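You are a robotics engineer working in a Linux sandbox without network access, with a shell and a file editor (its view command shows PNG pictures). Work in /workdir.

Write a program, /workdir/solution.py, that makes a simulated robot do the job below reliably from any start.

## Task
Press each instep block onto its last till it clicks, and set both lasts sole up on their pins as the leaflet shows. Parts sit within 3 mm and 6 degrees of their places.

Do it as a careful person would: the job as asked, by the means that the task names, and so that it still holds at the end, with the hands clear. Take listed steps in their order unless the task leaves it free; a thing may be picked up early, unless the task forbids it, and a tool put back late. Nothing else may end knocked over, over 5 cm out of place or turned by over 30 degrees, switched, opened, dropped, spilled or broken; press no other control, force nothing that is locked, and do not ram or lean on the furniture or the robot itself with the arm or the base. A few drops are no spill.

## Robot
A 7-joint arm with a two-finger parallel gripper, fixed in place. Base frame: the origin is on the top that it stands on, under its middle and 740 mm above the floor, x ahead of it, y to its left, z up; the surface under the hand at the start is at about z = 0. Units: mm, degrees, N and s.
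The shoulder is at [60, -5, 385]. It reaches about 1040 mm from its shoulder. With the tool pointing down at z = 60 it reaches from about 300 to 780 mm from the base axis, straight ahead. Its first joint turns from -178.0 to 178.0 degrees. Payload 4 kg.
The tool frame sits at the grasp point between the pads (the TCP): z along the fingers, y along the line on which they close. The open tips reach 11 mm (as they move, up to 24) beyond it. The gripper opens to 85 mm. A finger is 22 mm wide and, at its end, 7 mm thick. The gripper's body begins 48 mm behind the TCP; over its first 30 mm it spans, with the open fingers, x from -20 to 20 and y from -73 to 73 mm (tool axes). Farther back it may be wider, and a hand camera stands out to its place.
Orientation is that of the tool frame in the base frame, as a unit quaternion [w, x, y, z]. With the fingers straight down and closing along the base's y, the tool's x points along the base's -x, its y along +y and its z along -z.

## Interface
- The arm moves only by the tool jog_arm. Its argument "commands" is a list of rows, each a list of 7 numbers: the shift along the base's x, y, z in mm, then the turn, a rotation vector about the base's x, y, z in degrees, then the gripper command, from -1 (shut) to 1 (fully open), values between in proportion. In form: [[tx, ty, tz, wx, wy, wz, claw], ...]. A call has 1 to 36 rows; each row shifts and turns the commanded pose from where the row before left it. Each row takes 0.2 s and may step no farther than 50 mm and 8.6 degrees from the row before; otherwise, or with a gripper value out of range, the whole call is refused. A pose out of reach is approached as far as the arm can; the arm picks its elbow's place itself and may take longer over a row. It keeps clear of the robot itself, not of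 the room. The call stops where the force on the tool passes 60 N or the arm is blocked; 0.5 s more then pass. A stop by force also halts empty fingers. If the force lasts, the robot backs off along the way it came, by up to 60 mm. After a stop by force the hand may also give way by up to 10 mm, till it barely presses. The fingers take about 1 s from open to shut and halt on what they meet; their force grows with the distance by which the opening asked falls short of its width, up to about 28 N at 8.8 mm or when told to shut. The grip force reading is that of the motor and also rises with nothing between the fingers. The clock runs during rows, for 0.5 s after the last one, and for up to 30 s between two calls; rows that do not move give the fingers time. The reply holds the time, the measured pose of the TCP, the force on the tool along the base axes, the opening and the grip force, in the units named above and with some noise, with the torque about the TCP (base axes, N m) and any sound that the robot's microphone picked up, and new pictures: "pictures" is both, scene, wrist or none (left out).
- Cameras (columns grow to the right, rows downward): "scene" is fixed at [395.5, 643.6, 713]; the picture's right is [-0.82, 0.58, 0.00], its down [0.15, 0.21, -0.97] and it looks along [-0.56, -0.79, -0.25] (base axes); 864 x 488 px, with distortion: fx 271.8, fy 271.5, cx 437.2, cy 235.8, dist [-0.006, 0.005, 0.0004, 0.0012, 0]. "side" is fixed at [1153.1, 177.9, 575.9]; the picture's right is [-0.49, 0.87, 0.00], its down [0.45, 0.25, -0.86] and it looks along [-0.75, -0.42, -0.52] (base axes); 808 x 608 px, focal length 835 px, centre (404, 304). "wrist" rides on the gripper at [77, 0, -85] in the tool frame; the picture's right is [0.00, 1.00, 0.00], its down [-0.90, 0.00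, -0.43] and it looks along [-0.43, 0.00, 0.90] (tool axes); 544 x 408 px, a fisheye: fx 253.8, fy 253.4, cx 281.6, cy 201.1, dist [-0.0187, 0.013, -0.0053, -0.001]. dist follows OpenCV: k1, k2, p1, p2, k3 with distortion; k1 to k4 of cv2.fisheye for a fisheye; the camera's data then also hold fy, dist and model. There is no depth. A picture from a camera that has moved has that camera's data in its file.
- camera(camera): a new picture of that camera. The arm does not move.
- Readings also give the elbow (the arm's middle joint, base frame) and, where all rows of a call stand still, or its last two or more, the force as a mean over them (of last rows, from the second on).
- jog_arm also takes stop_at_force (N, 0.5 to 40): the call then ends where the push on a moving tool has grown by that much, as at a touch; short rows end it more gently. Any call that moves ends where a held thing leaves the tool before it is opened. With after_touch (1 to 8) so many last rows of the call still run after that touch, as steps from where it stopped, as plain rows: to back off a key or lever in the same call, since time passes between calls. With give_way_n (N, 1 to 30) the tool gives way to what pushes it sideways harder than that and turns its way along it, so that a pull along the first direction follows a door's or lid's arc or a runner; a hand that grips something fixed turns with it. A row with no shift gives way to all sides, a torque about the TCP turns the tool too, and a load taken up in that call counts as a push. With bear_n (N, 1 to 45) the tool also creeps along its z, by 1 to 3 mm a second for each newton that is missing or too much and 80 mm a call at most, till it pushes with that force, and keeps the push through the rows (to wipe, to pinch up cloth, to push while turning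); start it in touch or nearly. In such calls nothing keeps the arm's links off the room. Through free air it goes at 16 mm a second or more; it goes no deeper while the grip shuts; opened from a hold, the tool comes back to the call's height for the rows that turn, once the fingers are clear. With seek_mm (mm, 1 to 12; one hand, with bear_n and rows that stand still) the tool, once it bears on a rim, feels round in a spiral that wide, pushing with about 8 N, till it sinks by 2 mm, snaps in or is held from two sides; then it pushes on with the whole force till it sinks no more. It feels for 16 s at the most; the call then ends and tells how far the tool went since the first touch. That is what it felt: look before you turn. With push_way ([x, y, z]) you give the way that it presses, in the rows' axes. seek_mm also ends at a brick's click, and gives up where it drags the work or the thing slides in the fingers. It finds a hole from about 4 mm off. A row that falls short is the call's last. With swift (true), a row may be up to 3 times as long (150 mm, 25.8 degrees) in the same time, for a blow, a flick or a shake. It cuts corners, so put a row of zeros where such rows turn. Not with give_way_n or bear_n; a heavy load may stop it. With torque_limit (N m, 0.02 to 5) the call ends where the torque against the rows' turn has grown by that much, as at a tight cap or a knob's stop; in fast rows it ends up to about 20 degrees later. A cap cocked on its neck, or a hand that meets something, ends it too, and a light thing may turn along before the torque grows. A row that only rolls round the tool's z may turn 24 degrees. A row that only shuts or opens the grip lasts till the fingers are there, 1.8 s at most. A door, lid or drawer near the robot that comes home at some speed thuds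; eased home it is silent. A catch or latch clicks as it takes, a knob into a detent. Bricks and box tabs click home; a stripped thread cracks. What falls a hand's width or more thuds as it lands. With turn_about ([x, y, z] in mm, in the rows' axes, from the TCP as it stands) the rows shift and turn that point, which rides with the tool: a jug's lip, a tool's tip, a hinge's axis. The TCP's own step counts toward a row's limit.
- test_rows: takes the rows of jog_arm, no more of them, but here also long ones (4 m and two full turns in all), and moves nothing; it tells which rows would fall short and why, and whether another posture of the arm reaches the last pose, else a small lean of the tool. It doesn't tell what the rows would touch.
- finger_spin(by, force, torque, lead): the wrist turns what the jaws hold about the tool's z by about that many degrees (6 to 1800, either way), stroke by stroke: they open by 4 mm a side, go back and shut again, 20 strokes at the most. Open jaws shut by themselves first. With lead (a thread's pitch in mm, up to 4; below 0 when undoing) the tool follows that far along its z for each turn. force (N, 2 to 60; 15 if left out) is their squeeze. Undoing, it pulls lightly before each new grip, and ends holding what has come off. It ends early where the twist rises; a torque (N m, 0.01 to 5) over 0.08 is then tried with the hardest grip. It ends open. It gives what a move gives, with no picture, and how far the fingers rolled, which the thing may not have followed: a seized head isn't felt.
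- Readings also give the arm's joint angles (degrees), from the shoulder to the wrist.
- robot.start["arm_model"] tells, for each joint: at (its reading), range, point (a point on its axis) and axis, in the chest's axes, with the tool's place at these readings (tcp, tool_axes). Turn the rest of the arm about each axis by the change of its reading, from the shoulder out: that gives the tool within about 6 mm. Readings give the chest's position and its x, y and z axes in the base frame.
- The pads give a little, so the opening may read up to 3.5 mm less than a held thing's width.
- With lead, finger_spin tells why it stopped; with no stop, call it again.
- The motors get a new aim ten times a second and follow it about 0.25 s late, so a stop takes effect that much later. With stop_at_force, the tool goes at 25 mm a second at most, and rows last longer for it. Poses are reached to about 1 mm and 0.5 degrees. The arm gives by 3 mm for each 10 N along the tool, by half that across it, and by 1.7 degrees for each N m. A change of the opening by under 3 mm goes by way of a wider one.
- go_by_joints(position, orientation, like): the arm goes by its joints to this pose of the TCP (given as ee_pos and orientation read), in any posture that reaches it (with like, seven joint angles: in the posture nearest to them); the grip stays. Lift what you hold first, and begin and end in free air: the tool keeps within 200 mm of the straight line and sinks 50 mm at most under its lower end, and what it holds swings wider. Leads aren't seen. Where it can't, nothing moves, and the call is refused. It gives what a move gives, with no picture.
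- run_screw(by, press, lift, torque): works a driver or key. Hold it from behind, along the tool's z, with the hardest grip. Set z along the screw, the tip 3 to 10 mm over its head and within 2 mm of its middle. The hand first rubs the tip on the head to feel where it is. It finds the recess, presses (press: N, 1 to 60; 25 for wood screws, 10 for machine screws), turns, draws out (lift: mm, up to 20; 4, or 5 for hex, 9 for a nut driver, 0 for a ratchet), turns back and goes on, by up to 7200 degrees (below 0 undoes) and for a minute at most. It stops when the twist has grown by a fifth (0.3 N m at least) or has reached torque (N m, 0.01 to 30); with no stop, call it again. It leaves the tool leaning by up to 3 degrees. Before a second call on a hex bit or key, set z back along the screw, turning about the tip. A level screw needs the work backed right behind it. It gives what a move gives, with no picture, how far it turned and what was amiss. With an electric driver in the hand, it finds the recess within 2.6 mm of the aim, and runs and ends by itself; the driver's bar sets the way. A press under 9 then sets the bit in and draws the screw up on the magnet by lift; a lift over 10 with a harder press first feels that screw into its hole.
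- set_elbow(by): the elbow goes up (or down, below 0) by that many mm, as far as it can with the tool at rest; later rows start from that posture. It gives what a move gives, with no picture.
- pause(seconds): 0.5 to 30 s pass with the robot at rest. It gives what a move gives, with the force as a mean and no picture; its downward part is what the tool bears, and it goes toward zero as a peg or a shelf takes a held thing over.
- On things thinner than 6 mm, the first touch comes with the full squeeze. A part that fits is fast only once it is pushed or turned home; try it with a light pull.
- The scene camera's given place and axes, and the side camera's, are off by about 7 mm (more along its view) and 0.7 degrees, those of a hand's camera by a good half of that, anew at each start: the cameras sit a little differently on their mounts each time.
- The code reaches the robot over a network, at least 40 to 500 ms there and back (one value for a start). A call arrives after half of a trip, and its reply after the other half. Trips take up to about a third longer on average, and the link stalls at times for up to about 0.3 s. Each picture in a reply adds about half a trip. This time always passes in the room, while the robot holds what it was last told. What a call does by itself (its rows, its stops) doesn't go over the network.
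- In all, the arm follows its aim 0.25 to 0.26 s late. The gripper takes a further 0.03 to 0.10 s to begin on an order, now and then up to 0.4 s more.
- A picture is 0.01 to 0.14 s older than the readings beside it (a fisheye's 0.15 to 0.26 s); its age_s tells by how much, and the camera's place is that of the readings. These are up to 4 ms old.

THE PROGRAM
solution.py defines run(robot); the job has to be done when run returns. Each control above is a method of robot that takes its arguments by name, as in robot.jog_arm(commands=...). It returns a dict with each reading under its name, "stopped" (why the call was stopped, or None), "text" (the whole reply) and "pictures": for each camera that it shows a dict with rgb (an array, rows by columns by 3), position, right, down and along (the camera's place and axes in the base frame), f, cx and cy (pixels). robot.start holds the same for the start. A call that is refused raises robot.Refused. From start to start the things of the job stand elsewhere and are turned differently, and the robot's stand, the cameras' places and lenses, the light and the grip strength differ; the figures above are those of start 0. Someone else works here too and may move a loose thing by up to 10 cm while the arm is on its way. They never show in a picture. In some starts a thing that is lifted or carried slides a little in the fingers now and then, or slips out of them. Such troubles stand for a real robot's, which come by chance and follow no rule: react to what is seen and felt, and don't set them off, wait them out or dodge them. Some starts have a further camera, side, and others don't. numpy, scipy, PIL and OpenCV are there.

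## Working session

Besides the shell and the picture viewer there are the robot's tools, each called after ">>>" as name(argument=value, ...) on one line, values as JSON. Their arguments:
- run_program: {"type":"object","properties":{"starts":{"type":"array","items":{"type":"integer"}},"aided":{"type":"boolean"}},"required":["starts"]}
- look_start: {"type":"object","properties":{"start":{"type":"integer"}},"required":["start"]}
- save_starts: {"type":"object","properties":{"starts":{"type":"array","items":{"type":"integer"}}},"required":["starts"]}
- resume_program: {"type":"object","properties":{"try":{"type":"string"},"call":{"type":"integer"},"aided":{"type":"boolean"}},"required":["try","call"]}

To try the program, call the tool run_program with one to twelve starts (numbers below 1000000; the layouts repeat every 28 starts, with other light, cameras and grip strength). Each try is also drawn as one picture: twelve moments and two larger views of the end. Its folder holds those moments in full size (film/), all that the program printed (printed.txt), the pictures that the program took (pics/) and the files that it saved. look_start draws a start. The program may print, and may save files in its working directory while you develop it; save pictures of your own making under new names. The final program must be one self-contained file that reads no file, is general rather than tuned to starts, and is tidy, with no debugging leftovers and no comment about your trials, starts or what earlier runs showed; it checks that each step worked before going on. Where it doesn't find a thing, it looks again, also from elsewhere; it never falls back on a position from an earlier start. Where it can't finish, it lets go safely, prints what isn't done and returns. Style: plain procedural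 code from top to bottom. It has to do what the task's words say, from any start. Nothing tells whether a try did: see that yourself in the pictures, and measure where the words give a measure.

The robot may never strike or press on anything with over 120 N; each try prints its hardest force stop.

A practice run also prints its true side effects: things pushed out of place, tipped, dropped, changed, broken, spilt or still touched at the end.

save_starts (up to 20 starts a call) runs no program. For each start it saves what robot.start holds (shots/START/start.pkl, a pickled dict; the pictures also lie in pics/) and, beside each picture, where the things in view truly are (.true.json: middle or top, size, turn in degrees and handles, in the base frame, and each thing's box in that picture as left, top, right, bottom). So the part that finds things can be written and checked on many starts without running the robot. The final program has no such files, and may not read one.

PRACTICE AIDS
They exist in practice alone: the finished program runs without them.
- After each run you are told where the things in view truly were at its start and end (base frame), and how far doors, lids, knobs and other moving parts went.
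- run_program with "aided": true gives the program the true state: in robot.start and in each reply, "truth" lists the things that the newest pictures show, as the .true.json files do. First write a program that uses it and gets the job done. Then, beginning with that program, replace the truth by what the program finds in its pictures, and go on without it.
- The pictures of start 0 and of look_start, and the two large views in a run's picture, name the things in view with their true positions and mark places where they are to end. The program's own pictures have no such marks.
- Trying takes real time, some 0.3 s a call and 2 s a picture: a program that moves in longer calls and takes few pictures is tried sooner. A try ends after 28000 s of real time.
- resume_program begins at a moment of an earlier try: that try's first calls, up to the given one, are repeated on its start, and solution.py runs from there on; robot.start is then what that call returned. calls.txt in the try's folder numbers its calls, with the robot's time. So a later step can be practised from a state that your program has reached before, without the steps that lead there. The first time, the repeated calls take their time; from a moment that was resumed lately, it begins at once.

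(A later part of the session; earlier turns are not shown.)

```bash
cd /workdir; ls; ls dev src; wc -l src/*.py; cat src/a_head.py src/b_shapes.py
```

```text
__pycache__
dev
pics
runs
shots
solution.py
src
start0
v
dev:
b1.py
b2.py
b3.py
b4.py
b5.py
b6.py
b7.py
b8.py
b9.py
c004.npy
c_vision_blend.py
cal1.py
cal2.py
calls.py
cam.py
cell0.pkl
cell1.pkl
cell10.pkl
cell11.pkl
cell12.pkl
cell13.pkl
cell14.pkl
cell15.pkl
cell16.pkl
cell17.pkl
cell18.pkl
cell19.pkl
cell2.pkl
cell20.pkl
cell21.pkl
cell22.pkl
cell23.pkl
cell24.pkl
cell25.pkl
cell26.pkl
cell27.pkl
cell3.pkl
cell4.pkl
cell5.pkl
cell6.pkl
cell7.pkl
cell8.pkl
cell9.pkl
col.py
e1.py
e10.py
e11.py
e12.py
e2.py
e3.py
e4.py
e5.py
e6.py
e7.py
e8.py
e9.py
ed.py
env.py
f2.py
fake.py
fall.py
fitlast.py
fitleaf.py
fitstand.py
fk.sh
h1.py
h2.py
h3.py
h4.py
h5.py
hand1.pkl
hand2.pkl
hand3.pkl
hand4.pkl
hole.py
kin0.py
lastfit.pkl
lay.py
lib0.py
logtail.py
m1.py
mc
mc.py
mcr.py
mcv.py
mk.sh
moved.py
n1.py
near.py
out.sh
pinv.py
pv.py
res.sh
restail.py
rp1.py
shapefn.py
sheet.py
shp.py
slips.py
src_029
src_030
src_031
src_032
src_033
stable.py
t.py
t1.py
t2.py
t3.py
t4.py
t5.py
t6.py
tr.sh

src:
a_head.py
b_shapes.py
c_vision.py
d_arm.py
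e_moves.py
f_find.py
g_handle.py
h_task.py
   87 src/a_head.py
  139 src/b_shapes.py
  275 src/c_vision.py
  348 src/d_arm.py
  153 src/e_moves.py
  247 src/f_find.py
  262 src/g_handle.py
  259 src/h_task.py
 1770 total
"""Press each instep block onto its last and set both lasts sole up on their pins.

Units are mm, degrees and N. A pose is a 4 x 4 matrix in the base frame.
"""
from itertools import combinations, product, takewhile
from types import SimpleNamespace

import cv2
import numpy as np
from scipy.spatial.transform import Rotation

X, Y, Z = 0, 1, 2


class Trouble(Exception):
    """A step did not work; the text says why."""


class Slip(Trouble):
    """A part slid in the fingers or out of them."""


class Click(Trouble):
    """A block has become fast on its last, which ends whatever was being done with it."""


class Refusal(Trouble):
    """The robot refused a move, and nothing moved."""


# ---------------------------------------------------------------- poses

def shift(x=0.0, y=0.0, z=0.0):
    pose = np.eye(4)
    pose[:3, 3] = x, y, z
    return pose


def turn(axis, degrees):
    """Pose turned about one axis, or a stack of them for an array of angles."""
    angle = np.radians(np.asarray(degrees, float))
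    pose = np.tile(np.eye(4), angle.shape + (1, 1))
    j, k = (axis + 1) % 3, (axis + 2) % 3
    pose[..., j, j] = pose[..., k, k] = np.cos(angle)
    pose[..., k, j] = np.sin(angle)
    pose[..., j, k] = -np.sin(angle)
    return pose


def nudge(step):
    """Pose from a shift and a rotation vector."""
    pose = shift(*step[:3])
    pose[:3, :3] = cv2.Rodrigues(np.radians(np.asarray(step[3:6], float)))[0]
    return pose


def step_between(a, b):
    """Shift and rotation vector, along the base axes, that lead from pose a to pose b."""
    spin = Rotation.from_matrix(b[:3, :3] @ np.swapaxes(a[..., :3, :3], -1, -2)).as_rotvec(degrees=True)
    return np.concatenate([b[:3, 3] - a[..., :3, 3], spin], axis=-1)


def is_near(a, b, distance, degrees):
    step = step_between(a, b)
    return norm(step[:3]) < distance and norm(step[3:]) < degrees


def inverse(pose):
    return np.linalg.inv(pose)


def place(pose, points):
    return np.asarray(points, float) @ pose[:3, :3].T + pose[:3, 3]


def norm(vectors):
    return np.linalg.norm(vectors, axis=-1)


def bearing(vector):
    return np.degrees(np.arctan2(vector[1], vector[0]))


def wrap(degrees):
    return (degrees + 180) % 360 - 180


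# ---------------------------------------------------------------- the things

APART, JOINED, MOUNTED, PRESSED, DONE = range(5)    # how far a last and its block have come

# Hue, its half range, least and most saturation, least brightness.
COLOURS = {"green": (113, 28, 0.17, 1, 14), "yellow": (53, 15, 0.4, 1, 45), "blue": (216, 18, 0.4, 1, 22),
           "slate": (212, 35, 0.08, 0.4, 25), "grey": (0, 181, -1, 0.1, 40), "wood": (24, 12, 0.19, 0.56, 40)}
PAINT = {name: number for number, name in enumerate(["metal", *COLOURS], 1)}
WOOD_TINT = np.array([1.21, 1, 0.84])

# The left last, x to its toe and z up from its sole. Rows: x, bottom, top, middle y, half width, flat top's share.
LAST = np.array([
    [-89.7, 3.2, 62.2, -0.7, 8.9, 0.42], [-86, 1.9, 66.9, -0.6, 16.0, 0.44], [-80, 0.3, 68.7, -0.4, 21.7, 0.47],
    [-70, 0, 68.7, -0.3, 25.6, 0.50], [-56, 0, 68.7, -0.1, 27.4, 0.51], [-38, 0, 68.7, 0.3, 27.8, 0.50],
    [-23, 0, 68.7, 0.9, 28.1, 0.42], [-15, 0, 66.7, 1.3, 28.5, 0.36], [-4, 0, 60.7, 1.5, 29.5, 0.29],
    [9, 0, 54.8, 1.2, 31.6, 0.24], [22, 0.2, 48.4, 0.6, 33.6, 0.22], [34.5, 0.2, 42.1, -0.2, 34.0, 0.21],
    [49, 0.6, 34.8, -1.0, 32.9, 0.21], [60, 1.7, 31.5, -1.6, 30.3, 0.21], [70, 3.0, 28.1, -2.0, 26.6, 0.21],
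    [79, 5.1, 24.5, -2.5, 21.3, 0.22], [87, 7.3, 19.9, -3.2, 12.9, 0.23], [90.2, 8.1, 15.9, -3.5, 5.0, 0.23]])
# Cross-section: share of the height, share of the width there, and what the flat top adds to it.
PROFILE = np.array([[0, 0.07, 0.2, 0.36, 0.53, 0.7, 0.86, 1],
                    [0.92, 1, 1, 0.96, 0.85, 0.66, 0.39, 0],
                    [-0.07, -0.07, 0, 0, 0.11, 0.3, 0.61, 1]])
LAST_WEIGHT = 3.0
SEAT = 36.8                     # height of the block's seat
HOLE = -56.1, -0.55, 68.7       # mouth of the left last's hole
# Directions, in a part's own axes, that can point down while it rests; upright comes first.
LAST_RESTS = [(0, 0, -1), (0, 0.97, 0.23), (0, -0.97, 0.23), (0.39, 0, 0.92)]
BLOCK_RESTS = [(0, 0, -1), (-1, 0, 0), (0.14, 0.88, 0.45), (0.14, -0.88, 0.45), (0.44, 0, 0.9)]
# Directions that may point down as a part is let go, so that it settles upright or at least nearer to it.
LAST_RELEASES = [(0, 0.52, -0.85), (0, -0.52, -0.85), (0.33, 0.52, 0.79), (0.33, -0.52, 0.79)]
BLOCK_RELEASES = [(-0.6, 0, -0.8), (0.82, 0, -0.57), (0, 0.7, -0.7), (0, -0.7, -0.7)]
# Where a part can be held, the better place first; the fingers close along y.
LAST_HOLDS = [shift(-20, 0, 25), shift(-35, 0, 34.5) @ turn(X, 90)]
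BLOCK_HOLDS = [shift(-3, 0, SEAT + 7), shift(5.7, 0, SEAT + 5) @ turn(Z, 90)]
LAST_PINCHES = [(-75, 0, 32), (-47, 0, 32), (54, 0, 16), (74, 0, 14)]       # good only for dragging it

# The stand has x the way the toes are to point and y towards its left pin.
PLATE = 12.0                    # the height of its plate
PIN = 5.0, 60.0                 # the left pin
COLLAR, COLLAR_TOP, PIN_TOP = 12.0, 55.5, 82.0      # the radius and height of a pin's collar, and its own height
SAG = 4                         # the play of the pin lets the toe of a last hang down


def make_shape(pieces):
    """A shape from convex pieces: (colour, vertices, 0), or for a label 1 or -1 as it faces up or down."""
    points = np.concatenate([vertices for _, vertices, _ in pieces]).astype(float)
    ends = np.cumsum([len(vertices) for _, vertices, _ in pieces])
    return SimpleNamespace(points=points, middle=(points.min(axis=0) + points.max(axis=0)) / 2,
                           pieces=[(colour, np.arange(end - len(vertices), end))
                                   for (colour, vertices, _), end in zip(pieces, ends)],
                           middles=np.array([vertices.mean(axis=0) for _, vertices, _ in pieces]),
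                           facing=np.array([facing for _, _, facing in pieces]))


def loft(colour, rings):
    return [(colour, np.r_[a, b], 0) for a, b in zip(rings, rings[1:])]


def label(colour, x, y, z, length, width, facing):
    corners = [[x + i * length / 2, y + j * width / 2, z] for i in (-1, 1) for j in (-1, 1)]
    return [(colour, np.array(corners), facing)]


def circle(x, y, z, radius):
    return place(shift(x, y, z), turn(Z, np.arange(0, 360, 30))[:, :3, 0] * radius)


def last_ring(row, hand, low=-np.inf, high=np.inf):
    """Cross-section of a last at one row of its table, cut off below low and above high."""
    x, bottom, top, middle, width, flat = row
    z = np.clip(bottom + PROFILE[0] * (top - bottom), low, high)
    half = width * np.interp((z - bottom) / (top - bottom), PROFILE[0], PROFILE[1] + flat * PROFILE[2])
    return np.c_[np.full(2 * len(z), x), hand * np.r_[middle + half, middle - half], np.r_[z, z]]


def make_pair(name, hand, colour):
    """A last and its block, which share one frame when joined; hand is 1 for left and -1 for right."""
    heel, cone, notch, toe = LAST[:6], LAST[5:7], LAST[6:12], LAST[11:]
    body = loft("green", [last_ring(row, hand) for row in heel])
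    body += loft("green", [last_ring(row, hand, low=SEAT) for row in cone])
    body += loft("green", [last_ring(row, hand, high=SEAT) for row in [cone[0], *notch]])
    body += loft("green", [last_ring(row, hand) for row in toe])
    body += label(colour, -33.6, -0.45 * hand, 69.2, 16.5, 16.5, 1) + label(colour, 25, -0.5 * hand, 0, 18.5, 36.6, -1)
    body.append(("metal", circle(HOLE[X], HOLE[Y] * hand, HOLE[Z], 8.3), 1))
    wedge = loft(colour, [last_ring(row, hand, low=SEAT) for row in notch])
    pair = SimpleNamespace(hand=hand, colour=colour, bare=make_shape(body), whole=make_shape(body + wedge),
                           stage=APART, setbacks=0)
    pair.last = make_part(f"{name} last", pair, "green", pair.bare, LAST_RESTS, LAST_RELEASES, LAST_HOLDS)
    pair.block = make_part(f"{colour} block", pair, colour, make_shape(wedge), BLOCK_RESTS, BLOCK_RELEASES, BLOCK_HOLDS)
    return pair


def make_part(name, pair, colour, shape, rests, releases, holds):
    """A loose part; astray means that its pose is only a hint of where to look for it."""
    return SimpleNamespace(name=name, pair=pair, colour=colour, shape=shape, rests=rests, releases=releases,
                           holds=holds, pose=None, astray=True)


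def make_stand():
    pieces = loft("slate", [np.array([[x, y, z] for x in (-44.3, 44.3) for z in (0, PLATE)])
                            for y in np.linspace(-109.5, 109.5, 10)])
    for colour, y in (("yellow", PIN[1]), ("blue", -PIN[1])):
        pieces += label(colour, -28, y, PLATE + 0.2, 24.8, 26.4, 1)
        pieces += loft("metal", [circle(PIN[0], y, z, COLLAR) for z in (20, COLLAR_TOP)])
        pieces += loft("metal", [circle(PIN[0], y, z, 5) for z in (COLLAR_TOP, PIN_TOP)])
    return make_shape(pieces)


def make_leaflet():
    """The leaflet's board, which leans back along x."""
    edges = np.linspace(-212, 212, 5)
    return make_shape([piece for pair in zip(edges, edges[1:]) for piece in loft(
        "grey", [np.array([[-95 + 150 * t, y, 265 * t] for y in pair]) for t in np.linspace(0, 1, 9)])])


def resting(shape, down):
    """Pose of a shape that lies on the bench with the given side down and its middle over the origin."""
    pose = np.eye(4)
    pose[:3, :3] = Rotation.align_vectors([[0, 0, -1]], [down])[0].as_matrix()
    x, y, _ = place(pose, shape.middle)
    return shift(-x, -y, -place(pose, shape.points)[:, Z].min()) @ pose


def nearest_rest(part, pose):
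    return max(part.rests, key=lambda down: -pose[Z, :3] @ down)


def is_upright(part, pose):
    """Whether a part in that pose stands flat on the bench."""
    return pose[Z, Z] > 0.9995 and abs(place(pose, part.shape.points)[:, Z].min()) < 1


def middle_of(part):
    return place(part.pose, part.shape.middle)


STAND, LEAFLET = make_stand(), make_leaflet()
```

```bash
cd /workdir; cat src/c_vision.py
```

```text
# ---------------------------------------------------------------- pictures

# Leeway of a fit: shifts along and turns about x, y and z.
LYING_FLAT = np.array([30, 30, 0.05, 0.02, 0.02, 30])
LYING_ANYHOW = np.array([30, 30, 3, 12, 12, 30])
IN_HAND = np.array([6, 1, 6, 2, 8, 3])
ON_PIN = np.array([3, 3, 0.3, 0.5, 2, 20])


def colour_masks(rgb):
    hue, saturation, value = cv2.split(cv2.cvtColor(cv2.GaussianBlur(rgb, (0, 0), 0.7), cv2.COLOR_RGB2HSV))
    masks = {name: (abs(wrap(hue - mid)) < width) & (saturation > low) & (saturation <= high) & (value > dark)
             for name, (mid, width, low, high, dark) in COLOURS.items()}
    masks["blue"] |= masks["slate"] & (saturation * value > 58)     # blue that glare has made pale
    masks["slate"] = (masks["slate"] | masks["grey"]) & ~masks["blue"]
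    return value, masks


def white_balance(picture):
    """Channel gains that give the wooden bench its usual tint."""
    rgb = np.asarray(picture["rgb"], np.float32)
    gains = np.ones(3, np.float32)
    for _ in range(3):
        wood = rgb[colour_masks(rgb * gains)[1]["wood"]] + 1
        if len(wood) > 3000:
            gains = np.float32(WOOD_TINT / np.median(wood / wood[:, 1:2], axis=0))
    return gains


def make_view(picture, position, gains):
    """A hand-camera picture with its pose, a mask and a contrast map for each colour, and where fingers blind it."""
    u, _, vt = np.linalg.svd(np.array([picture["right"], picture["down"], picture["along"]], float).T)
    pose = shift(*position)
    pose[:3, :3] = u @ vt
    rgb = np.asarray(picture["rgb"], np.float32) * gains
    r, g, b = cv2.split(rgb)
    maps = {"green": np.minimum(g - r, g - b), "yellow": np.minimum(r, g) - b, "blue": b - r, "slate": b - r}
    value, masks = colour_masks(rgb)
    dark = (value < 0.35 * np.percentile(value, 70)) & ~masks["green"] & ~masks["blue"]
    blind = cv2.dilate(cv2.morphologyEx(np.uint8(dark), cv2.MORPH_OPEN, np.ones((13, 13))), np.ones((9, 9))) > 0
    return SimpleNamespace(rgb=rgb, pose=pose, maps=maps, masks=masks, value=value, blind=blind,
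                           focal=np.array([picture["f"], picture["fy"]]),
                           centre=np.array([picture["cx"], picture["cy"]]), dist=picture["dist"])


def lens_gain(view, angle):
    return 1 + angle ** 2 * np.polyval(view.dist[::-1], angle ** 2)


def project(view, mount, points):
    """Pixels of base-frame points; mount is the camera's offset from its nominal place."""
    camera = view.pose @ mount
    local = (points - camera[:3, 3]) @ camera[:3, :3]
    radius = np.hypot(local[..., 0], local[..., 1]) + 1e-9
    angle = np.minimum(np.arctan2(radius, local[..., 2]), 1.6)
    return view.centre + view.focal * local[..., :2] * (angle * lens_gain(view, angle) / radius)[..., None]


def at_height(view, mount, pixels, height):
    """Where the rays through pixels meet a level plane; rays that miss it end far away."""
    flat = (np.asarray(pixels, float) - view.centre) / view.focal
    angle = radius = norm(flat)[..., None] + 1e-9
    for _ in range(5):
        angle = radius / lens_gain(view, angle)
    camera = view.pose @ mount
    rays = np.concatenate([flat / radius * np.sin(angle), np.cos(angle)], axis=-1) @ camera[:3, :3].T
    return camera[:3, 3] + rays * (height - camera[Z, 3]) / np.minimum(rays[..., Z:], -0.01)


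def sample(image, pixels):
    pixels = pixels.astype(np.float32)
    return cv2.remap(np.asarray(image, np.float32), pixels[..., 0], pixels[..., 1], cv2.INTER_LINEAR)


def draw_shape(view, mount, shape, pose):
    """Paint a shape's convex pieces from far to near, each with its colour's number, and list their hulls."""
    pixels = project(view, mount, place(pose, shape.points))
    sight = place(inverse(pose), (view.pose @ mount)[:3, 3]) - shape.middles
    distance = norm(sight)
    is_label = shape.facing != 0
    canvas, hulls = np.zeros(view.value.shape, np.uint8), {}
    for k in np.argsort(1e4 * is_label - distance):
        if is_label[k] and sight[k, Z] * shape.facing[k] < 0.2 * distance[k]:
            continue
        colour, index = shape.pieces[k]
        hull = index[cv2.convexHull(pixels[index].astype(np.float32), returnPoints=False)[:, 0]]
        cv2.fillConvexPoly(canvas, np.round(pixels[hull] * 16).astype(np.int32), PAINT[colour], shift=4)
        hulls.setdefault(colour, []).append(hull)
    return canvas, hulls, pixels


def outline(view, mount, shape, pose):
    """For each colour, points of the shape on that colour's visible outline, their pixels and their normals."""
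    canvas, hulls, pixels = draw_shape(view, mount, shape, pose)
    for colour in sorted(hulls.keys() & view.maps.keys()):
        first = np.concatenate(hulls[colour])
        second = np.concatenate([np.roll(hull, -1) for hull in hulls[colour]])
        side = pixels[second] - pixels[first]
        count = np.clip(np.round(norm(side) / 4), 1, 30).astype(int) * (norm(side) > 0.7)
        if not count.any():
            continue
        edge = np.repeat(np.arange(len(first)), count)
        share = np.concatenate([(np.arange(n) + 0.5) / n for n in count if n])[:, None]
        points = shape.points[first[edge]] * (1 - share) + shape.points[second[edge]] * share
        at = project(view, mount, place(pose, points))
        normal = side[edge][:, ::-1] * [1, -1] / norm(side[edge])[:, None]
        inside, outside = sample(canvas == PAINT[colour], np.array([at - 2 * normal, at + 1.6 * normal]))
        keep = (inside > 0.5) & (outside < 0.3) & (at > 4).all(axis=1) & (at < np.flip(canvas.shape) - 5).all(axis=1)
        keep &= sample(view.blind, at[None])[0] < 0.5
        if keep.any():
            yield colour, points[keep], at[keep], normal[keep]


def find_edges(view, colour, at, normal, reach):
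    """Offset along each normal to the nearest place where the colour ends, and whether there is one."""
    steps = np.arange(-reach - 3, reach + 3.1, 0.5)
    line = at[:, None] + normal[:, None] * steps[:, None]
    level, inside, bright = (sample(image, line) for image in (view.maps[colour], view.masks[colour], view.value))
    drop = (level[:, 4:-8] + level[:, 5:-7] - level[:, 7:-5] - level[:, 8:-4]) / 2
    ends = (inside[:, :-12] + inside[:, 2:-10] > 0.9) & (inside[:, 12:] < 0.5) & (drop > 4)
    ends &= bright[:, 12:] > np.maximum(0.3 * bright[:, :-12], 25)     # not a finger or a printed letter
    ends[:, 1:-1] &= (drop[:, 1:-1] >= drop[:, :-2]) & (drop[:, 1:-1] > drop[:, 2:])
    ends[:, [0, -1]] = False
    merit = np.where(ends, drop / (1 + 3 * (steps[6:-6] / reach) ** 2), 0)
    best = np.clip(merit.argmax(axis=1), 1, merit.shape[1] - 2)
    rows = np.arange(len(at))
    before, peak, after = (drop[rows, best + k] for k in (-1, 0, 1))
    return steps[6:-6][best] + 0.25 * (after - before) / np.maximum(2 * peak - before - after, 1e-3), ends[rows, best]


def solve(errors, step, leeway, scale):
    """One round of robust least squares from step; leeway says how far from zero each unknown may be."""
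    base = errors(step)
    slopes = np.array([(errors(step + 0.01 * unit) - base) / 0.01 for unit in np.eye(len(step))])
    change = np.zeros(len(step))
    for spread in scale * np.array([6, 3, 2, 1, 1, 1]):
        weighted = slopes / (1 + ((base + change @ slopes) / spread) ** 2)
        change = -np.linalg.solve(weighted @ slopes.T + np.diag(leeway ** -2.0), weighted @ base + step / leeway ** 2)
    return step + change


def fit(views, mount, shape, pose, leeway, reaches=(9, 5, 3, 2), axes=np.eye(4)):
    """Move a shape till its outline lies on the pictures' edges; gives the pose and the share that does."""
    pivot = axes.copy()
    pivot[:3, 3] = place(pose, shape.middle)
    local = inverse(pivot) @ pose

    def errors(step):
        moved = pivot @ nudge(step) @ local
        return np.concatenate([((project(view, mount, place(moved, points)) - edge) * normal).sum(axis=1)
                               for view, points, edge, normal in matches])

    step = np.zeros(6)
    for reach in reaches:
        matches, total = [], 0
        for view in views:
            for colour, points, at, normal in outline(view, mount, shape, pivot @ nudge(step) @ local):
                offset, found = find_edges(view, colour, at, normal, reach)
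                matches.append((view, points[found], (at + normal * offset[:, None])[found], normal[found]))
                total += len(at)
        if sum(len(match[1]) for match in matches) < 10:
            return pose, 0.0
        step = solve(errors, step, leeway, reach / 5)
    return pivot @ nudge(step) @ local, (abs(errors(step)) < 0.9).sum() / total


def centroid(mask):
    moments = cv2.moments(mask, binaryImage=True)
    return np.array([moments["m10"], moments["m01"]]) / max(moments["m00"], 1), moments["m00"]


def blobs_in(view, mount, shape, mask):
    """The near blobs of a mask; one as large as two such shapes that touch is also given cut in halves."""
    mask = cv2.morphologyEx(np.uint8(mask & ~view.blind), cv2.MORPH_OPEN, np.ones((3, 3)))
    count, numbers = cv2.connectedComponents(cv2.morphologyEx(mask, cv2.MORPH_CLOSE, np.ones((5, 5))))
    for number in range(1, count):
        blob = np.uint8(numbers == number)
        centre, area = centroid(blob)
        spot = at_height(view, mount, centre, 20)
        if area < 90 or norm(spot - view.pose[:3, 3]) > 800:
            continue
        yield blob
        size = np.count_nonzero(draw_shape(view, mount, shape, shift(*spot[:2]) @ resting(shape, (0, 0, -1)))[0])
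        if 1.4 * size < area < 3 * size:
            offsets = np.dstack(np.indices(blob.shape)[::-1]) - centre
            yield from (blob * (offsets @ way > 0) for way in turn(Z, np.arange(0, 360, 45))[:, :2, X])


def detect(views, mount, shape, attitudes, mask):
    """For each blob in a mask of the first view, the (pose, support) of the shape that suits all views best."""
    for blob in blobs_in(views[0], mount, shape, mask):
        guesses = [guess for rest in attitudes for guess in guess_poses(views[0], mount, shape, rest, blob)]
        fits = [fit(views[:1], mount, shape, pose, LYING_ANYHOW) for overlap, pose in guesses if overlap > 0.5]
        fits = [fit(views, mount, shape, pose, LYING_ANYHOW) for pose, support in fits if support > 0.5]
        if fits:
            pose, support = max(fits, key=lambda item: item[1])
            flat = shift(*place(pose, shape.middle)[:2]) @ turn(Z, bearing(pose[:, X])) @ resting(shape, (0, 0, -1))
            upright = fit(views, mount, shape, flat, LYING_FLAT) if pose[Z, Z] > 0.98 else (None, 0)
            yield upright if upright[1] > max(support - 0.1, 0.5) else (pose, support)


def guess_poses(view, mount, shape, rest, blob):
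    """Centre the shape on a blob at every turn; gives (overlap, pose) for the turns that beat their neighbours."""
    centre, area = centroid(blob)
    height = np.percentile(place(rest, shape.points)[:, Z], 45)
    spot = at_height(view, mount, centre, height)
    guesses = []
    for yaw in range(0, 360, 15):
        pose = shift(*spot[:2]) @ turn(Z, yaw) @ rest
        canvas = draw_shape(view, mount, shape, pose)[0]
        drawn, size = centroid(canvas)
        if not 0.3 < area / max(size, 1) < 2.5:
            return []
        moved = cv2.warpAffine(canvas, np.c_[np.eye(2), centre - drawn], blob.shape[::-1], flags=cv2.INTER_NEAREST)
        common = np.count_nonzero(moved * blob)
        guesses.append((common / (area + size - common), shift(*(spot - at_height(view, mount, drawn, height))) @ pose))
    return [guess for k, guess in enumerate(guesses) if guess[0] >= max(guesses[k - 1][0], guesses[k - 23][0])]


def wood_grain(view, mount, points):
    """The bench's grain at a grid of points, and where a patch of it can be used."""
    pixels = project(view, mount, points)
    shade = sample(np.log(view.rgb.sum(axis=2) + 10), pixels)
    usable = sample(cv2.blur(view.masks["wood"].astype(np.float32), (5, 5)), pixels) > 0.7
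    usable &= norm(points - view.pose[:3, 3]) < 1.9 * view.pose[Z, 3]
    return (cv2.GaussianBlur(shade, (0, 0), 1) - cv2.GaussianBlur(shade, (0, 0), 5),
            cv2.erode(usable.astype(np.uint8), np.ones((41, 41)), borderValue=0))


def match_patch(first, second, row, column, reach, half=14):
    """How far a patch of one grain picture lies off in another, and how sharply each way; or None."""
    wide = half + reach
    if min(row, column) < wide or max(row, column) + wide >= len(first):
        return None
    scores = cv2.matchTemplate(second[row - wide:row + wide + 1, column - wide:column + wide + 1],
                               first[row - half:row + half + 1, column - half:column + half + 1], cv2.TM_CCOEFF_NORMED)
    _, best, _, (u, v) = cv2.minMaxLoc(scores)
    if best < 0.6 or min(u, v) == 0 or max(u, v) == 2 * reach:
        return None
    near = scores[v - 1:v + 2, u - 1:u + 2]
    twist = (near[0, 2] + near[2, 0] - near[0, 0] - near[2, 2]) / 4
    curve = np.array([[2 * best - near[1, 0] - near[1, 2], twist], [twist, 2 * best - near[0, 1] - near[2, 1]]])
    if np.linalg.eigvalsh(curve)[0] < 0.003:
        return None
    fraction = np.linalg.solve(curve, [near[1, 2] - near[1, 0], near[2, 1] - near[0, 1]]) / 2
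    return np.array([u, v]) - reach + fraction, np.linalg.cholesky(10 * curve)


def calibrate(views, centre):
    """The camera's offset from its nominal place at which the wood's grain coincides in all views."""
    span = np.arange(-220.0, 220)
    points = np.dstack([*np.meshgrid(span + centre[X], span + centre[Y]), np.zeros((len(span), len(span)))])

    def errors(step):
        return np.concatenate([np.einsum("ni,nij->nj", (at_height(a, nudge(step), here, 0)
                                                        - at_height(b, nudge(step), there, 0))[:, :2], sharp).ravel()
                               for a, b, here, there, sharp in matches])

    step = np.zeros(6)
    for reach in (18, 5, 3):
        mount, matches = nudge(step), []
        grains = [(view, *wood_grain(view, mount, points)) for view in views]
        for (a, first, usable_a), (b, second, usable_b) in combinations(grains, 2):
            patches = [(points[row, column], match_patch(first, second, row, column, reach))
                       for row, column in 20 * np.argwhere((usable_a & usable_b)[::20, ::20])]
            patches = [(point, point + [*match[0], 0], match[1]) for point, match in patches if match]
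            if patches:
                here, there, sharp = map(np.array, zip(*patches))
                matches.append((a, b, project(a, mount, here), project(b, mount, there), sharp))
        if sum(len(match[2]) for match in matches) < 60:
            return None
        step = solve(errors, step, np.array([10, 10, 10, 1, 1, 1.0]), 0.3)
    return nudge(step)
```

```bash
cd /workdir; cat src/d_arm.py src/e_moves.py
```

```text
# ---------------------------------------------------------------- the arm and the room round it

cell = SimpleNamespace()        # what is known of the robot and the bench; filled in by set_up

DOWN = turn(Y, 180)             # the tool pointing straight down
CAMERA = shift(76.9, 0, -84.6) @ turn(Y, -25.4)     # in the tool's frame, z along its view
JOINTS = [(Z, 1), (Y, 1), (Z, -1), (Y, 1), (Z, -1), (Y, 1), (Z, -1)]
MESH, SPAN = 5, 1150            # cell size and half width of the maps of the bench
GRID = np.dstack([*np.mgrid[-SPAN:SPAN + 1:MESH, -SPAN:SPAN + 1:MESH][::-1], np.zeros((2 * SPAN // MESH + 1,) * 2)])
NO_LOAD = np.zeros((0, 3))
CLEARANCE = 30                  # kept under the hand and its load on the way
RANDOM = np.random.default_rng(0)
DETOUR = 500                    # the strain charged for carrying a part by the joints, not by a level way


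def lattice(*ranges):
    return np.array(list(product(*(np.linspace(low, high, (high - low) // 30 + 2) for low, high in ranges))))


def make_hand():
    """Points on the open fingers, the gripper's body and what is bolted to it, in the tool's frame."""
    finger = np.r_[lattice((-11, 11), (24, 48), (-20, 19)), lattice((-14, 14), (40, 62), (-48, -25)),
                   lattice((-20, 20), (0, 71), (-78, -48))]
    return np.concatenate([finger, finger * [1, -1, 1], *(circle(0, 0, z, 46) for z in range(-290, -80, 40)),
                           lattice((55, 100), (-20, 20), (-120, -75)), lattice((-55, -40), (-25, 25), (-110, -65)),
                           lattice((50, 75), (-45, 45), (-160, -125))])


HAND = make_hand()
# The robot's own plate, column and camera mast.
FOOT = make_shape([("metal", lattice((-95, 125), (-125, 210), (100, 100)), 0), ("metal", circle(60, 0, 450, 65), 0),
                   ("metal", circle(-55, 165, 1100, 25), 0)])
ELBOW_ROOM = make_shape([("metal", circle(-55, 165, 1100, 118), 0)])    # kept free of the arm round the mast


def joint_frames(postures):
    """Frames of the seven joints and of the tool, for an array of postures."""
    frames, frame = [], shift(*cell.shoulder)
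    for k, (axis, sense) in enumerate(JOINTS):
        frame = frame @ turn(axis, sense * postures[..., k])
        frames.append(frame)
        if axis == Y:
            frame = frame @ shift(z=cell.links[k // 2])
    return np.stack([*frames, frame @ turn(Z, 180)], axis=-3)


def postures_for(pose):
    """Postures that reach a pose, with the elbow swung to either side and the wrist bent either way."""
    upper, fore, hand = cell.links
    wrist = place(pose, [0, 0, -hand]) - cell.shoulder
    reach = norm(wrist)
    if not 200 < reach < upper + fore - 1:
        return np.zeros((0, 7))
    ahead = wrist / reach
    aside = np.cross(ahead, [0, 0, 1]) / norm(ahead[:2])
    along = (upper ** 2 - fore ** 2 + reach ** 2) / (2 * reach)
    swing = np.radians(np.arange(-70, 71, 10))[:, None]
    elbow = along * ahead + np.sqrt(upper ** 2 - along ** 2) * (np.cos(swing) * np.cross(aside, ahead)
                                                                + np.sin(swing) * aside)
    postures, frame = np.zeros((len(swing), 7)), np.eye(3)
    for k, link in ((0, elbow), (2, wrist - elbow), (4, pose[:3, Z])):
        x, y, z = (link[..., None, :] @ frame)[..., 0, :].T
        heading, bend = np.degrees([np.arctan2(y, x), np.arctan2(np.hypot(x, y), z)])
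        postures[:, k], postures[:, k + 1] = JOINTS[k][1] * heading, bend
        frame = frame @ (turn(Z, heading) @ turn(Y, bend))[:, :3, :3]
    postures[:, 6] = -bearing((-pose[:3, X] @ frame).T)
    return wrap(np.r_[postures, postures * [1, 1, 1, 1, 1, -1, 1] + [0, 0, 0, 0, 180, 0, 180]])


def present_posture():
    return np.array(cell.reading["joint angles"], float)


def follow(postures, poses):
    """The postures passed when the arm is jogged through poses, always by the least joint motion."""
    track = []
    for pose in poses:
        for _ in range(2):
            frames = joint_frames(postures)
            axes = np.stack([sense * frames[:, k, :3, axis] for k, (axis, sense) in enumerate(JOINTS)], axis=1)
            slopes = np.dstack([np.radians(np.cross(axes, frames[:, 7:, :3, 3] - frames[:, :7, :3, 3])), axes])
            square = slopes.transpose(0, 2, 1) @ slopes + 1e-4 * np.eye(6)
            postures = postures + (slopes @ np.linalg.solve(square, step_between(frames[:, 7], pose)[..., None]))[..., 0]
        track.append(postures)
    return np.array(track)


def in_between(poses, stride, degrees):
    """Poses along the straight lines through the given ones, no farther apart than stride and degrees."""
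    filled = [poses[0]]
    for first, second in zip(poses, poses[1:]):
        step = step_between(first, second)
        count = int(max(norm(step[:3]) / stride, norm(step[3:]) / degrees)) + 1
        filled += [shift(*first[:3, 3]) @ nudge(step * k / count) @ shift(*-first[:3, 3]) @ first
                   for k in range(1, count + 1)]
    return np.array(filled)


def squares(points):
    return np.clip(np.round((points[..., :2] + SPAN) / MESH).astype(np.int32), 0, len(GRID) - 1)


def read_map(chart, points):
    index = squares(points)
    return chart[index[..., Y], index[..., X]]


def disc(radius):
    return cv2.getStructuringElement(cv2.MORPH_ELLIPSE, (2 * round(radius / MESH) + 1,) * 2)


def height_map(shape, pose):
    heights, points = np.zeros(GRID.shape[:2], np.float32), place(pose, shape.points)
    for _, index in sorted(shape.pieces, key=lambda piece: points[piece[1], Z].max()):
        cv2.fillConvexPoly(heights, cv2.convexHull(squares(points[index])), max(float(points[index, Z].max()), 1))
    return heights


def note_footprint(shape, pose):
    """Mark the bench under a known thing, so that it is not taken for a strange one."""
    cell.wood |= cv2.dilate(height_map(shape, pose), disc(20)) > 0


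def bench_map():
    """The bench, 790 deep from the wall and as long as the wood round the stand; and the wall behind the leaflet."""
    local = place(inverse(cell.stand), GRID)
    depth = place(inverse(cell.stand) @ cell.leaflet, [115, 0, 0])[X] - local[..., X]
    strip = (depth > 0) & (depth < 790)
    patches = cv2.connectedComponents(np.uint8(strip & cell.wood & (depth < 500)))[1]
    right, left = np.percentile(local[patches == read_map(patches, cell.stand[:3, 3]), Y], [0.3, 99.7])
    return strip & (local[..., Y] > right) & (local[..., Y] < left), depth <= 0


def distance_inside(area):
    return MESH * cv2.distanceTransform(np.uint8(area), cv2.DIST_L2, 5)


def gap_between(part, other):
    """How far apart two parts are, seen from above."""
    first, second = (place(item.pose, item.shape.points[::2])[:, :2] for item in (part, other))
    return norm(first[:, None] - second).min()


def lies_on(part, other):
    """Whether a block lies loose on top of a last."""
    return (part is part.pair.block and other is other.pair.last and middle_of(part)[Z] > 36
            and gap_between(part, other) < 12)


def map_room(ignored=None):
    """Maps of the bench, without a part that is held, or one that is ignored and what lies on or under it.

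    tight, wide and arm: heights of what is in the way, widened for the hand at work, under way and for the arm.
    space: distance to the nearest thing or edge. toll: how bad a place it is for a part to fall.
    """
    heights = height_map(FOOT, np.eye(4))
    safe = heights == 0
    if cell.leaflet is not None:
        bench, wall = bench_map()
        strange = cv2.morphologyEx(np.uint8(bench & ~cell.wood), cv2.MORPH_OPEN, disc(15))
        heights = np.max([heights, 130 * strange, np.float32(2000) * wall, height_map(LEAFLET, cell.leaflet)], axis=0)
        safe = bench & (heights == 0)
        heights = np.maximum(heights, height_map(STAND, cell.stand))
    for part in cell.parts:
        if part.pose is None or part is cell.held or part is ignored:
            continue
        if not (ignored and (lies_on(ignored, part) or lies_on(part, ignored))):
            heights = np.maximum(heights, height_map(part.shape, part.pose))
    tight, wide, arm = (cv2.dilate(heights, disc(radius)) for radius in (7, 25, 70))
    arm = np.maximum(arm, height_map(ELBOW_ROOM, np.eye(4)))
    space = distance_inside(safe & (heights == 0))
    toll = (1 + 6 * np.maximum(1 - space / 100, 0) + 20 * np.maximum(1 - distance_inside(safe) / 200, 0) ** 2
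            + np.maximum(abs(norm(GRID[..., :2] - cell.shoulder[:2]) - 500) - 170, 0) / 6)
    return SimpleNamespace(tight=tight, wide=wide, arm=arm, space=space, toll=toll)


def carried(poses, points):
    """Where points are that ride on each of the poses."""
    return points @ np.swapaxes(poses[..., :3, :3], -1, -2) + poses[..., None, :3, 3]


def load_of(part, grip):
    """Points of a part, if there is one, in the frame of the tool that holds it."""
    return place(inverse(grip), part.shape.points[::5]) if part else NO_LOAD


def headroom(chart, poses, points):
    """Height above a map of each of the points, which ride on each of the poses."""
    moved = carried(poses, points)
    return moved[..., Z] - read_map(chart, moved)


def arm_headroom(room, frames):
    shoulder, elbow, wrist = (frames[..., k:k + 1, :3, 3] for k in (1, 3, 5))
    shares = np.linspace(0, 1, 6)[:, None]
    points = np.concatenate([elbow + (shoulder - elbow) * shares / 2, elbow + (wrist - elbow) * shares], axis=-2)
    return points[..., Z] - 60 - read_map(room.arm, points)


def raised(room, pose, load):
    """The pose, lifted till the hand and its load are well clear of all that they can be lifted over."""
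    lifts = CLEARANCE - headroom(room.wide, pose, np.r_[HAND, load])
    return shift(z=lifts.max(where=lifts < 400, initial=0)) @ pose


def strains(room, postures, path, legs=()):
    """How hard it is to jog along a path from each of the postures; infinite where the arm cannot.

    The legs, each (part, grip, poses), are strokes to which a part is to be carried after that.
    """
    track = follow(postures, path)
    frames, moves = joint_frames(track), abs(np.diff(track, axis=0))
    margins = (cell.swing - abs(track - cell.middle)).min(axis=0)
    usable = (margins.min(axis=1) > 6) & (arm_headroom(room, frames).min(axis=(0, 2)) > 0)
    usable &= (norm(frames[:, :, 7, :3, 3] - path[:, None, :3, 3]).max(axis=0) < 3) & (moves.max(axis=(0, 2)) < 35)
    strain = np.where(usable, (np.maximum(30 - margins, 0) ** 2).sum(axis=1) / 10 + moves.sum(axis=(0, 2)) / 20, np.inf)
    if legs and usable.any():
        strain[usable] += np.minimum(plan_carry(room, track[-1, usable], path[-1], legs)[0], DETOUR)
    return strain


def plan_stroke(room, poses, load, legs=()):
    """How hard it is for the arm to jog through poses, and the best posture for the first; or None."""
    points = np.r_[HAND, load]
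    if headroom(room.tight, np.array(poses), points).min() < -1 or not len(postures_for(poses[-1])):
        return None
    entry, leave = raised(room, poses[0], load), raised(room, poses[-1], load)
    path, postures = in_between([entry, *poses, leave], 50, 12), postures_for(entry)
    postures = postures[(abs(postures - cell.middle) < cell.swing - 6).all(axis=1)]
    if not len(postures) or headroom(room.tight, path, points).min() < -1:
        return None
    if headroom(room.wide, np.array([entry, leave]), points).min() < CLEARANCE - 1:
        return None
    strain = (strains(room, postures, path, legs) + abs(postures[:, 2]) / 8
              + abs(postures - present_posture()).sum(axis=1) / 15)
    if strain.min() == np.inf:
        return None
    return strain.min(), follow(postures[[strain.argmin()]], in_between([entry, poses[0]], 50, 12))[-1, 0]


def way_across(room, start, goal, shares):
    """Points at shares of a way that keeps, as far as it can, over bare wood and within easy reach."""
    bends = np.array(list(product(np.linspace(-0.6, 0.6, 25), np.linspace(-0.3, 0.3, 13))))
    aside = bends @ np.sin(np.outer([np.pi, 2 * np.pi], shares))
    ways = start + np.outer(shares, goal - start) + aside[..., None] * np.cross([0, 0, 1], goal - start)
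    return ways[(norm(np.diff(ways, axis=1)) * read_map(room.toll, ways[:, 1:])).sum(axis=1).argmin()]


def level_way(room, part, grip, start, goal, long_way):
    """Poses that take a part from start to goal, low and level; what tilting it needs is done at one end."""
    spin = goal @ inverse(start)
    yaw = bearing([spin[X, X] + spin[Y, Y], spin[Y, X] - spin[X, Y]])
    tilt = step_between(start, turn(Z, -yaw) @ goal) * [0, 0, 0, 1, 1, 1]
    yaw -= long_way * np.copysign(360, yaw)
    moving, tilting = int(max(norm(goal[:3, 3] - start[:3, 3]) / 20, abs(yaw) / 6.5)) + 2, int(norm(tilt) / 6.5) + 1
    steps = np.arange(moving + tilting + 1)
    tilt_first = abs((start @ inverse(grip))[Z, X]) > 0.7      # the part is on end
    along = np.clip((steps - tilting * tilt_first) / moving, 0, 1)
    tilted = np.clip((steps - moving * (not tilt_first)) / tilting, 0, 1)
    poses = turn(Z, yaw * along) @ np.array([nudge(tilt * share) for share in tilted]) @ start
    poses[:, :3, 3] = way_across(room, start[:3, 3], goal[:3, 3], along)
    heights = poses[:, Z, 3] + CLEARANCE - headroom(room.wide, poses, np.r_[HAND, load_of(part, grip)]).min(axis=1)
    heights[[0, -1]] = np.maximum(heights[[0, -1]], poses[[0, -1], Z, 3])
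    poses[:, Z, 3] = np.minimum((heights - 12 * abs(steps - steps[:, None])).max(axis=1), 900)
    return poses


def plan_carry(room, postures, start, legs):
    """How hard it is from each posture to go through the legs by level ways, and the best way to the first leg."""
    (part, grip, poses), *later = legs
    best, best_way = np.full(len(postures), np.inf), None
    for long_way in (False, True):
        way = level_way(room, part, grip, start, poses[0], long_way)
        path = in_between([start, *way[::2], *poses, shift(z=30) @ poses[-1]], 60, 15)
        strain = strains(room, postures, path, later)
        best, best_way = np.minimum(best, strain), way if strain.min() < best.min() else best_way
        if best.min() < DETOUR:
            break
    return best, best_way


def choose(room, options, load=NO_LOAD, enough=8, legs_for=lambda tag: []):
    """A plan for the best of the options (cost, strokes, tag), a stroke being poses to jog through; or None.

    The plan holds the tag, the first pose, the posture for it and, if a part is held, a level way there if any.
    """
    found, whole_room = [], cell.held and map_room()
    for cost, (poses, *others), tag in sorted(options, key=lambda option: option[0]):
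        later = list(takewhile(bool, (plan_stroke(room, stroke, load) for stroke in others)))
        first = len(later) == len(others) and plan_stroke(room, poses, load, legs_for(tag))
        if not first:
            continue
        (strain, posture), way = first, None
        if cell.held:
            legs = [(cell.held, cell.grip, poses), *legs_for(tag)]
            carry, way = plan_carry(whole_room, present_posture()[None], tool_pose(), legs)
            strain = strain + DETOUR if way is None else carry[0]
        found.append(SimpleNamespace(cost=cost + strain + sum(plan[0] for plan in later), strain=strain, tag=tag,
                                     pose=poses[0], posture=posture, way=way))
        if len(found) >= enough * (4 if all(plan.strain >= DETOUR for plan in found) else 1):
            break
    return min(found, key=lambda plan: plan.cost, default=None)


def joint_line(postures, degrees):
    """Postures along the straight lines through the given ones, without the first."""
    return np.concatenate([np.linspace(a, b, int(abs(b - a).max() / degrees) + 2)[1:]
                           for a, b in zip(postures, postures[1:])])


def route_cost(room, postures, load):
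    """Length of a route, weighted for carrying a load high or away from bare wood, and its count of clashes.

    Those that the arm has at the start do not count while it is leaving them.
    """
    line = joint_line(postures, 3)
    frames = joint_frames(line)
    tools = frames[:, 7]
    near = (headroom(room.wide, tools, np.r_[HAND, load]) < 15).sum(axis=1) + (arm_headroom(room, frames) < -10).sum(axis=1)
    clashes = (near - np.minimum.accumulate(near)).sum()
    way = norm(np.diff(tools[:, :3, 3], axis=0)) + 2 * norm(np.diff(line, axis=0))
    if len(load):
        way *= 1 + (tools[1:, Z, 3] / 200) ** 2 + read_map(room.toll, tools[1:, :3, 3]) / 3
    return way.sum() + 1e5 * (clashes > 0) + 100 * near.sum(), clashes


def find_route(room, start, goal, load):
    """Postures that lead from start to goal: the straight line in joint angles, bent where that pays."""
    def through(postures):
        return np.array([start, *np.clip(postures, cell.middle - cell.swing + 8, cell.middle + cell.swing - 8), goal])

    route = np.linspace(start, goal, 4)
    straight = route_cost(room, route, load)
    drawn_in = [through(np.array([start, goal]) + [0, -back, 0, bend, 0, 0, 0])
                for back, bend in product((12, 25, 40, 60), (0, 20, 40))]
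    route = min([route, *drawn_in], key=lambda route: route_cost(room, route, load)) if straight[1] else route
    cost, clashes = route_cost(room, route, load)
    for spread in [30, 12, 5] * 150 * bool(straight[1] or len(load)):
        change = RANDOM.normal(size=7) + RANDOM.normal(size=(2, 7)) / 2
        trial = through(route[1:3] + spread * (RANDOM.random(7) < 0.4) * change)
        score = route_cost(room, trial, load)
        if score[0] < cost:
            route, (cost, clashes) = trial, score
    if clashes:
        raise Trouble("no free way for the arm")
    return route if cost < 0.8 * straight[0] else np.array([start, goal])


# ---------------------------------------------------------------- moving and looking

def lose(part, near):
    part.pose, part.astray = shift(*near[:2]) @ resting(part.shape, part.rests[0]), True


def note_joined(pair):
    pair.stage, pair.last.shape, pair.block.pose, pair.block.astray = JOINED, pair.whole, None, True
    cell.held = None if cell.held is pair.block else cell.held


def note_parted(pair, near):
    pair.stage, pair.last.shape = APART, pair.bare
    lose(pair.block, near)


def command(control, **arguments):
    """Use one of the robot's controls, and notice if a block clicks home or pops off, or a held part has gone."""
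    try:
        cell.reading = getattr(cell.robot, control)(**arguments)
    except cell.robot.Refused as refusal:
        raise Refusal(f"a move was refused: {refusal}") from None
    pair = cell.held.pair if cell.held else cell.pair
    gap, here = cell.reading["finger_gap"], cell.reading["ee_pos"]
    if heard("pop") and pair.stage >= JOINED:
        note_parted(pair, here)
        lose(pair.last, here)
        cell.held = None if gap < 33 else cell.held
        raise Slip(f"the {pair.block.name} popped off its last")
    if heard("snap") and pair.stage == APART:
        note_joined(pair)
        raise Click(f"the {pair.block.name} clicked onto its last")
    if cell.held and gap < 33:
        part, cell.held = cell.held, None
        lose(part, here)
        raise Slip(f"the {part.name} slipped out of the fingers")
    return cell.reading


def heard(sound):
    return any(line.startswith("heard") and sound in line for line in cell.reading["text"].splitlines())


def tool_pose():
    pose = shift(*cell.reading["ee_pos"])
    pose[:3, :3] = Rotation.from_quat(np.roll(cell.reading["orientation"], -1)).as_matrix()
    return pose


def still_rows(count):
    return [[0, 0, 0, 0, 0, 0, cell.claw]] * count


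def jog(poses, stride=25, rest=2, **options):
    """Jog along straight lines through poses; tells whether something stopped the tool."""
    path = in_between([tool_pose(), *poses], stride, 7)
    rows = [[*step_between(a, b).tolist(), cell.claw] for a, b in zip(path, path[1:])] + still_rows(rest)
    return any(command("jog_arm", commands=rows[k:k + 36], **options)["stopped"] for k in range(0, len(rows), 36))


def glide(poses, stride=25, **options):
    """Jog through free air."""
    if jog(poses, stride, **options):
        raise Trouble(f"the hand was stopped: {cell.reading['stopped']}")


def settle_at(pose, stride=25, **options):
    """Jog to a pose and take out what is left of the error."""
    glide([pose], stride, **options)
    for _ in range(3):
        if is_near(tool_pose(), pose, 0.8, 0.5) or norm(cell.reading["ft_force"]) > 10:
            break
        glide([pose])
    if not is_near(tool_pose(), pose, 3, 3):
        raise Trouble("the hand fell short of its place")


def feel_down(depth, force):
    """Lower the tool slowly by up to depth; tells whether it met that force."""
    return jog([shift(z=-depth) @ tool_pose()], 2, 0, stop_at_force=force)


def set_fingers(opening):
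    cell.claw = float(np.clip(opening / 42.5 - 1, -1, 1))
    command("jog_arm", commands=still_rows(7))


def lift_clear(room):
    clear = raised(room, tool_pose(), load_of(cell.held, cell.grip))
    if clear[Z, 3] > tool_pose()[Z, 3] + 8:
        glide([clear], 15)


def swing_to(start, goal):
    """Go by the joints from one posture to another; a move that the robot refuses is made in two halves."""
    tool = joint_frames(goal)[7]
    orientation = np.roll(Rotation.from_matrix(tool[:3, :3]).as_quat(), 1)
    try:
        command("go_by_joints", position=tool[:3, 3].tolist(), orientation=orientation.tolist(), like=goal.tolist())
    except Refusal:
        if abs(goal - start).max() < 8:
            raise
        swing_to(start, (start + goal) / 2)
        swing_to((start + goal) / 2, goal)
    if cell.reading["stopped"]:
        raise Trouble(f"the arm was stopped: {cell.reading['stopped']}")


def go_to(plan):
    """Go to a plan's first pose: by its level way, or else up, over by the joints and down."""
    if plan.way is not None:
        trace("level", len(plan.way), plan.way[:, Z, 3].max())
        glide([*plan.way, plan.pose])
        return
    trace("joints", cell.held and cell.held.name)
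    room, load = map_room(), load_of(cell.held, cell.grip)
    lift_clear(room)
    entry = raised(room, plan.pose, load)
    start = follow(present_posture()[None], [tool_pose()])[-1, 0]
    goal = follow(plan.posture[None], in_between([plan.pose, entry], 50, 12))[-1, 0]
    stages = [start, *joint_line(find_route(room, start, goal, load), 50)]
    for first, second in zip(stages, stages[1:]):
        swing_to(first, second)
    if entry[Z, 3] > plan.pose[Z, 3] + 3:
        glide([plan.pose], 15)


def note_wood(view):
    near = norm(GRID - view.pose[:3, 3]) < 2.4 * view.pose[Z, 3]
    cell.wood |= near & (sample(view.masks["wood"], project(view, cell.mount, GRID)) > 0.9)


def look():
    """Take a picture with the hand at rest."""
    picture = command("jog_arm", commands=still_rows(2), pictures="wrist")["pictures"]["wrist"]
    view = make_view(picture, (tool_pose() @ CAMERA)[:3, 3], cell.gains)
    note_wood(view)
    return view


def look_at(target, distance, side=None, slant=-10):
    """Look down at a point; side is the bearing that the hand should have, if that matters."""
    options = []
    for yaw, lean in product(range(0, 360, 30), (-55, -45, -30, -10, 15, 35)):
        pose = shift(*target) @ turn(Z, yaw) @ DOWN @ turn(Y, lean) @ shift(z=-distance) @ inverse(CAMERA)
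        options.append((3 * abs(lean - slant) + (0 if side is None else 3 * abs(wrap(yaw - side))), [[pose]], None))
    plan = choose(map_room(), options, enough=16)
    if not plan:
        raise Trouble("no place to look from")
    go_to(plan)
    return look()
```

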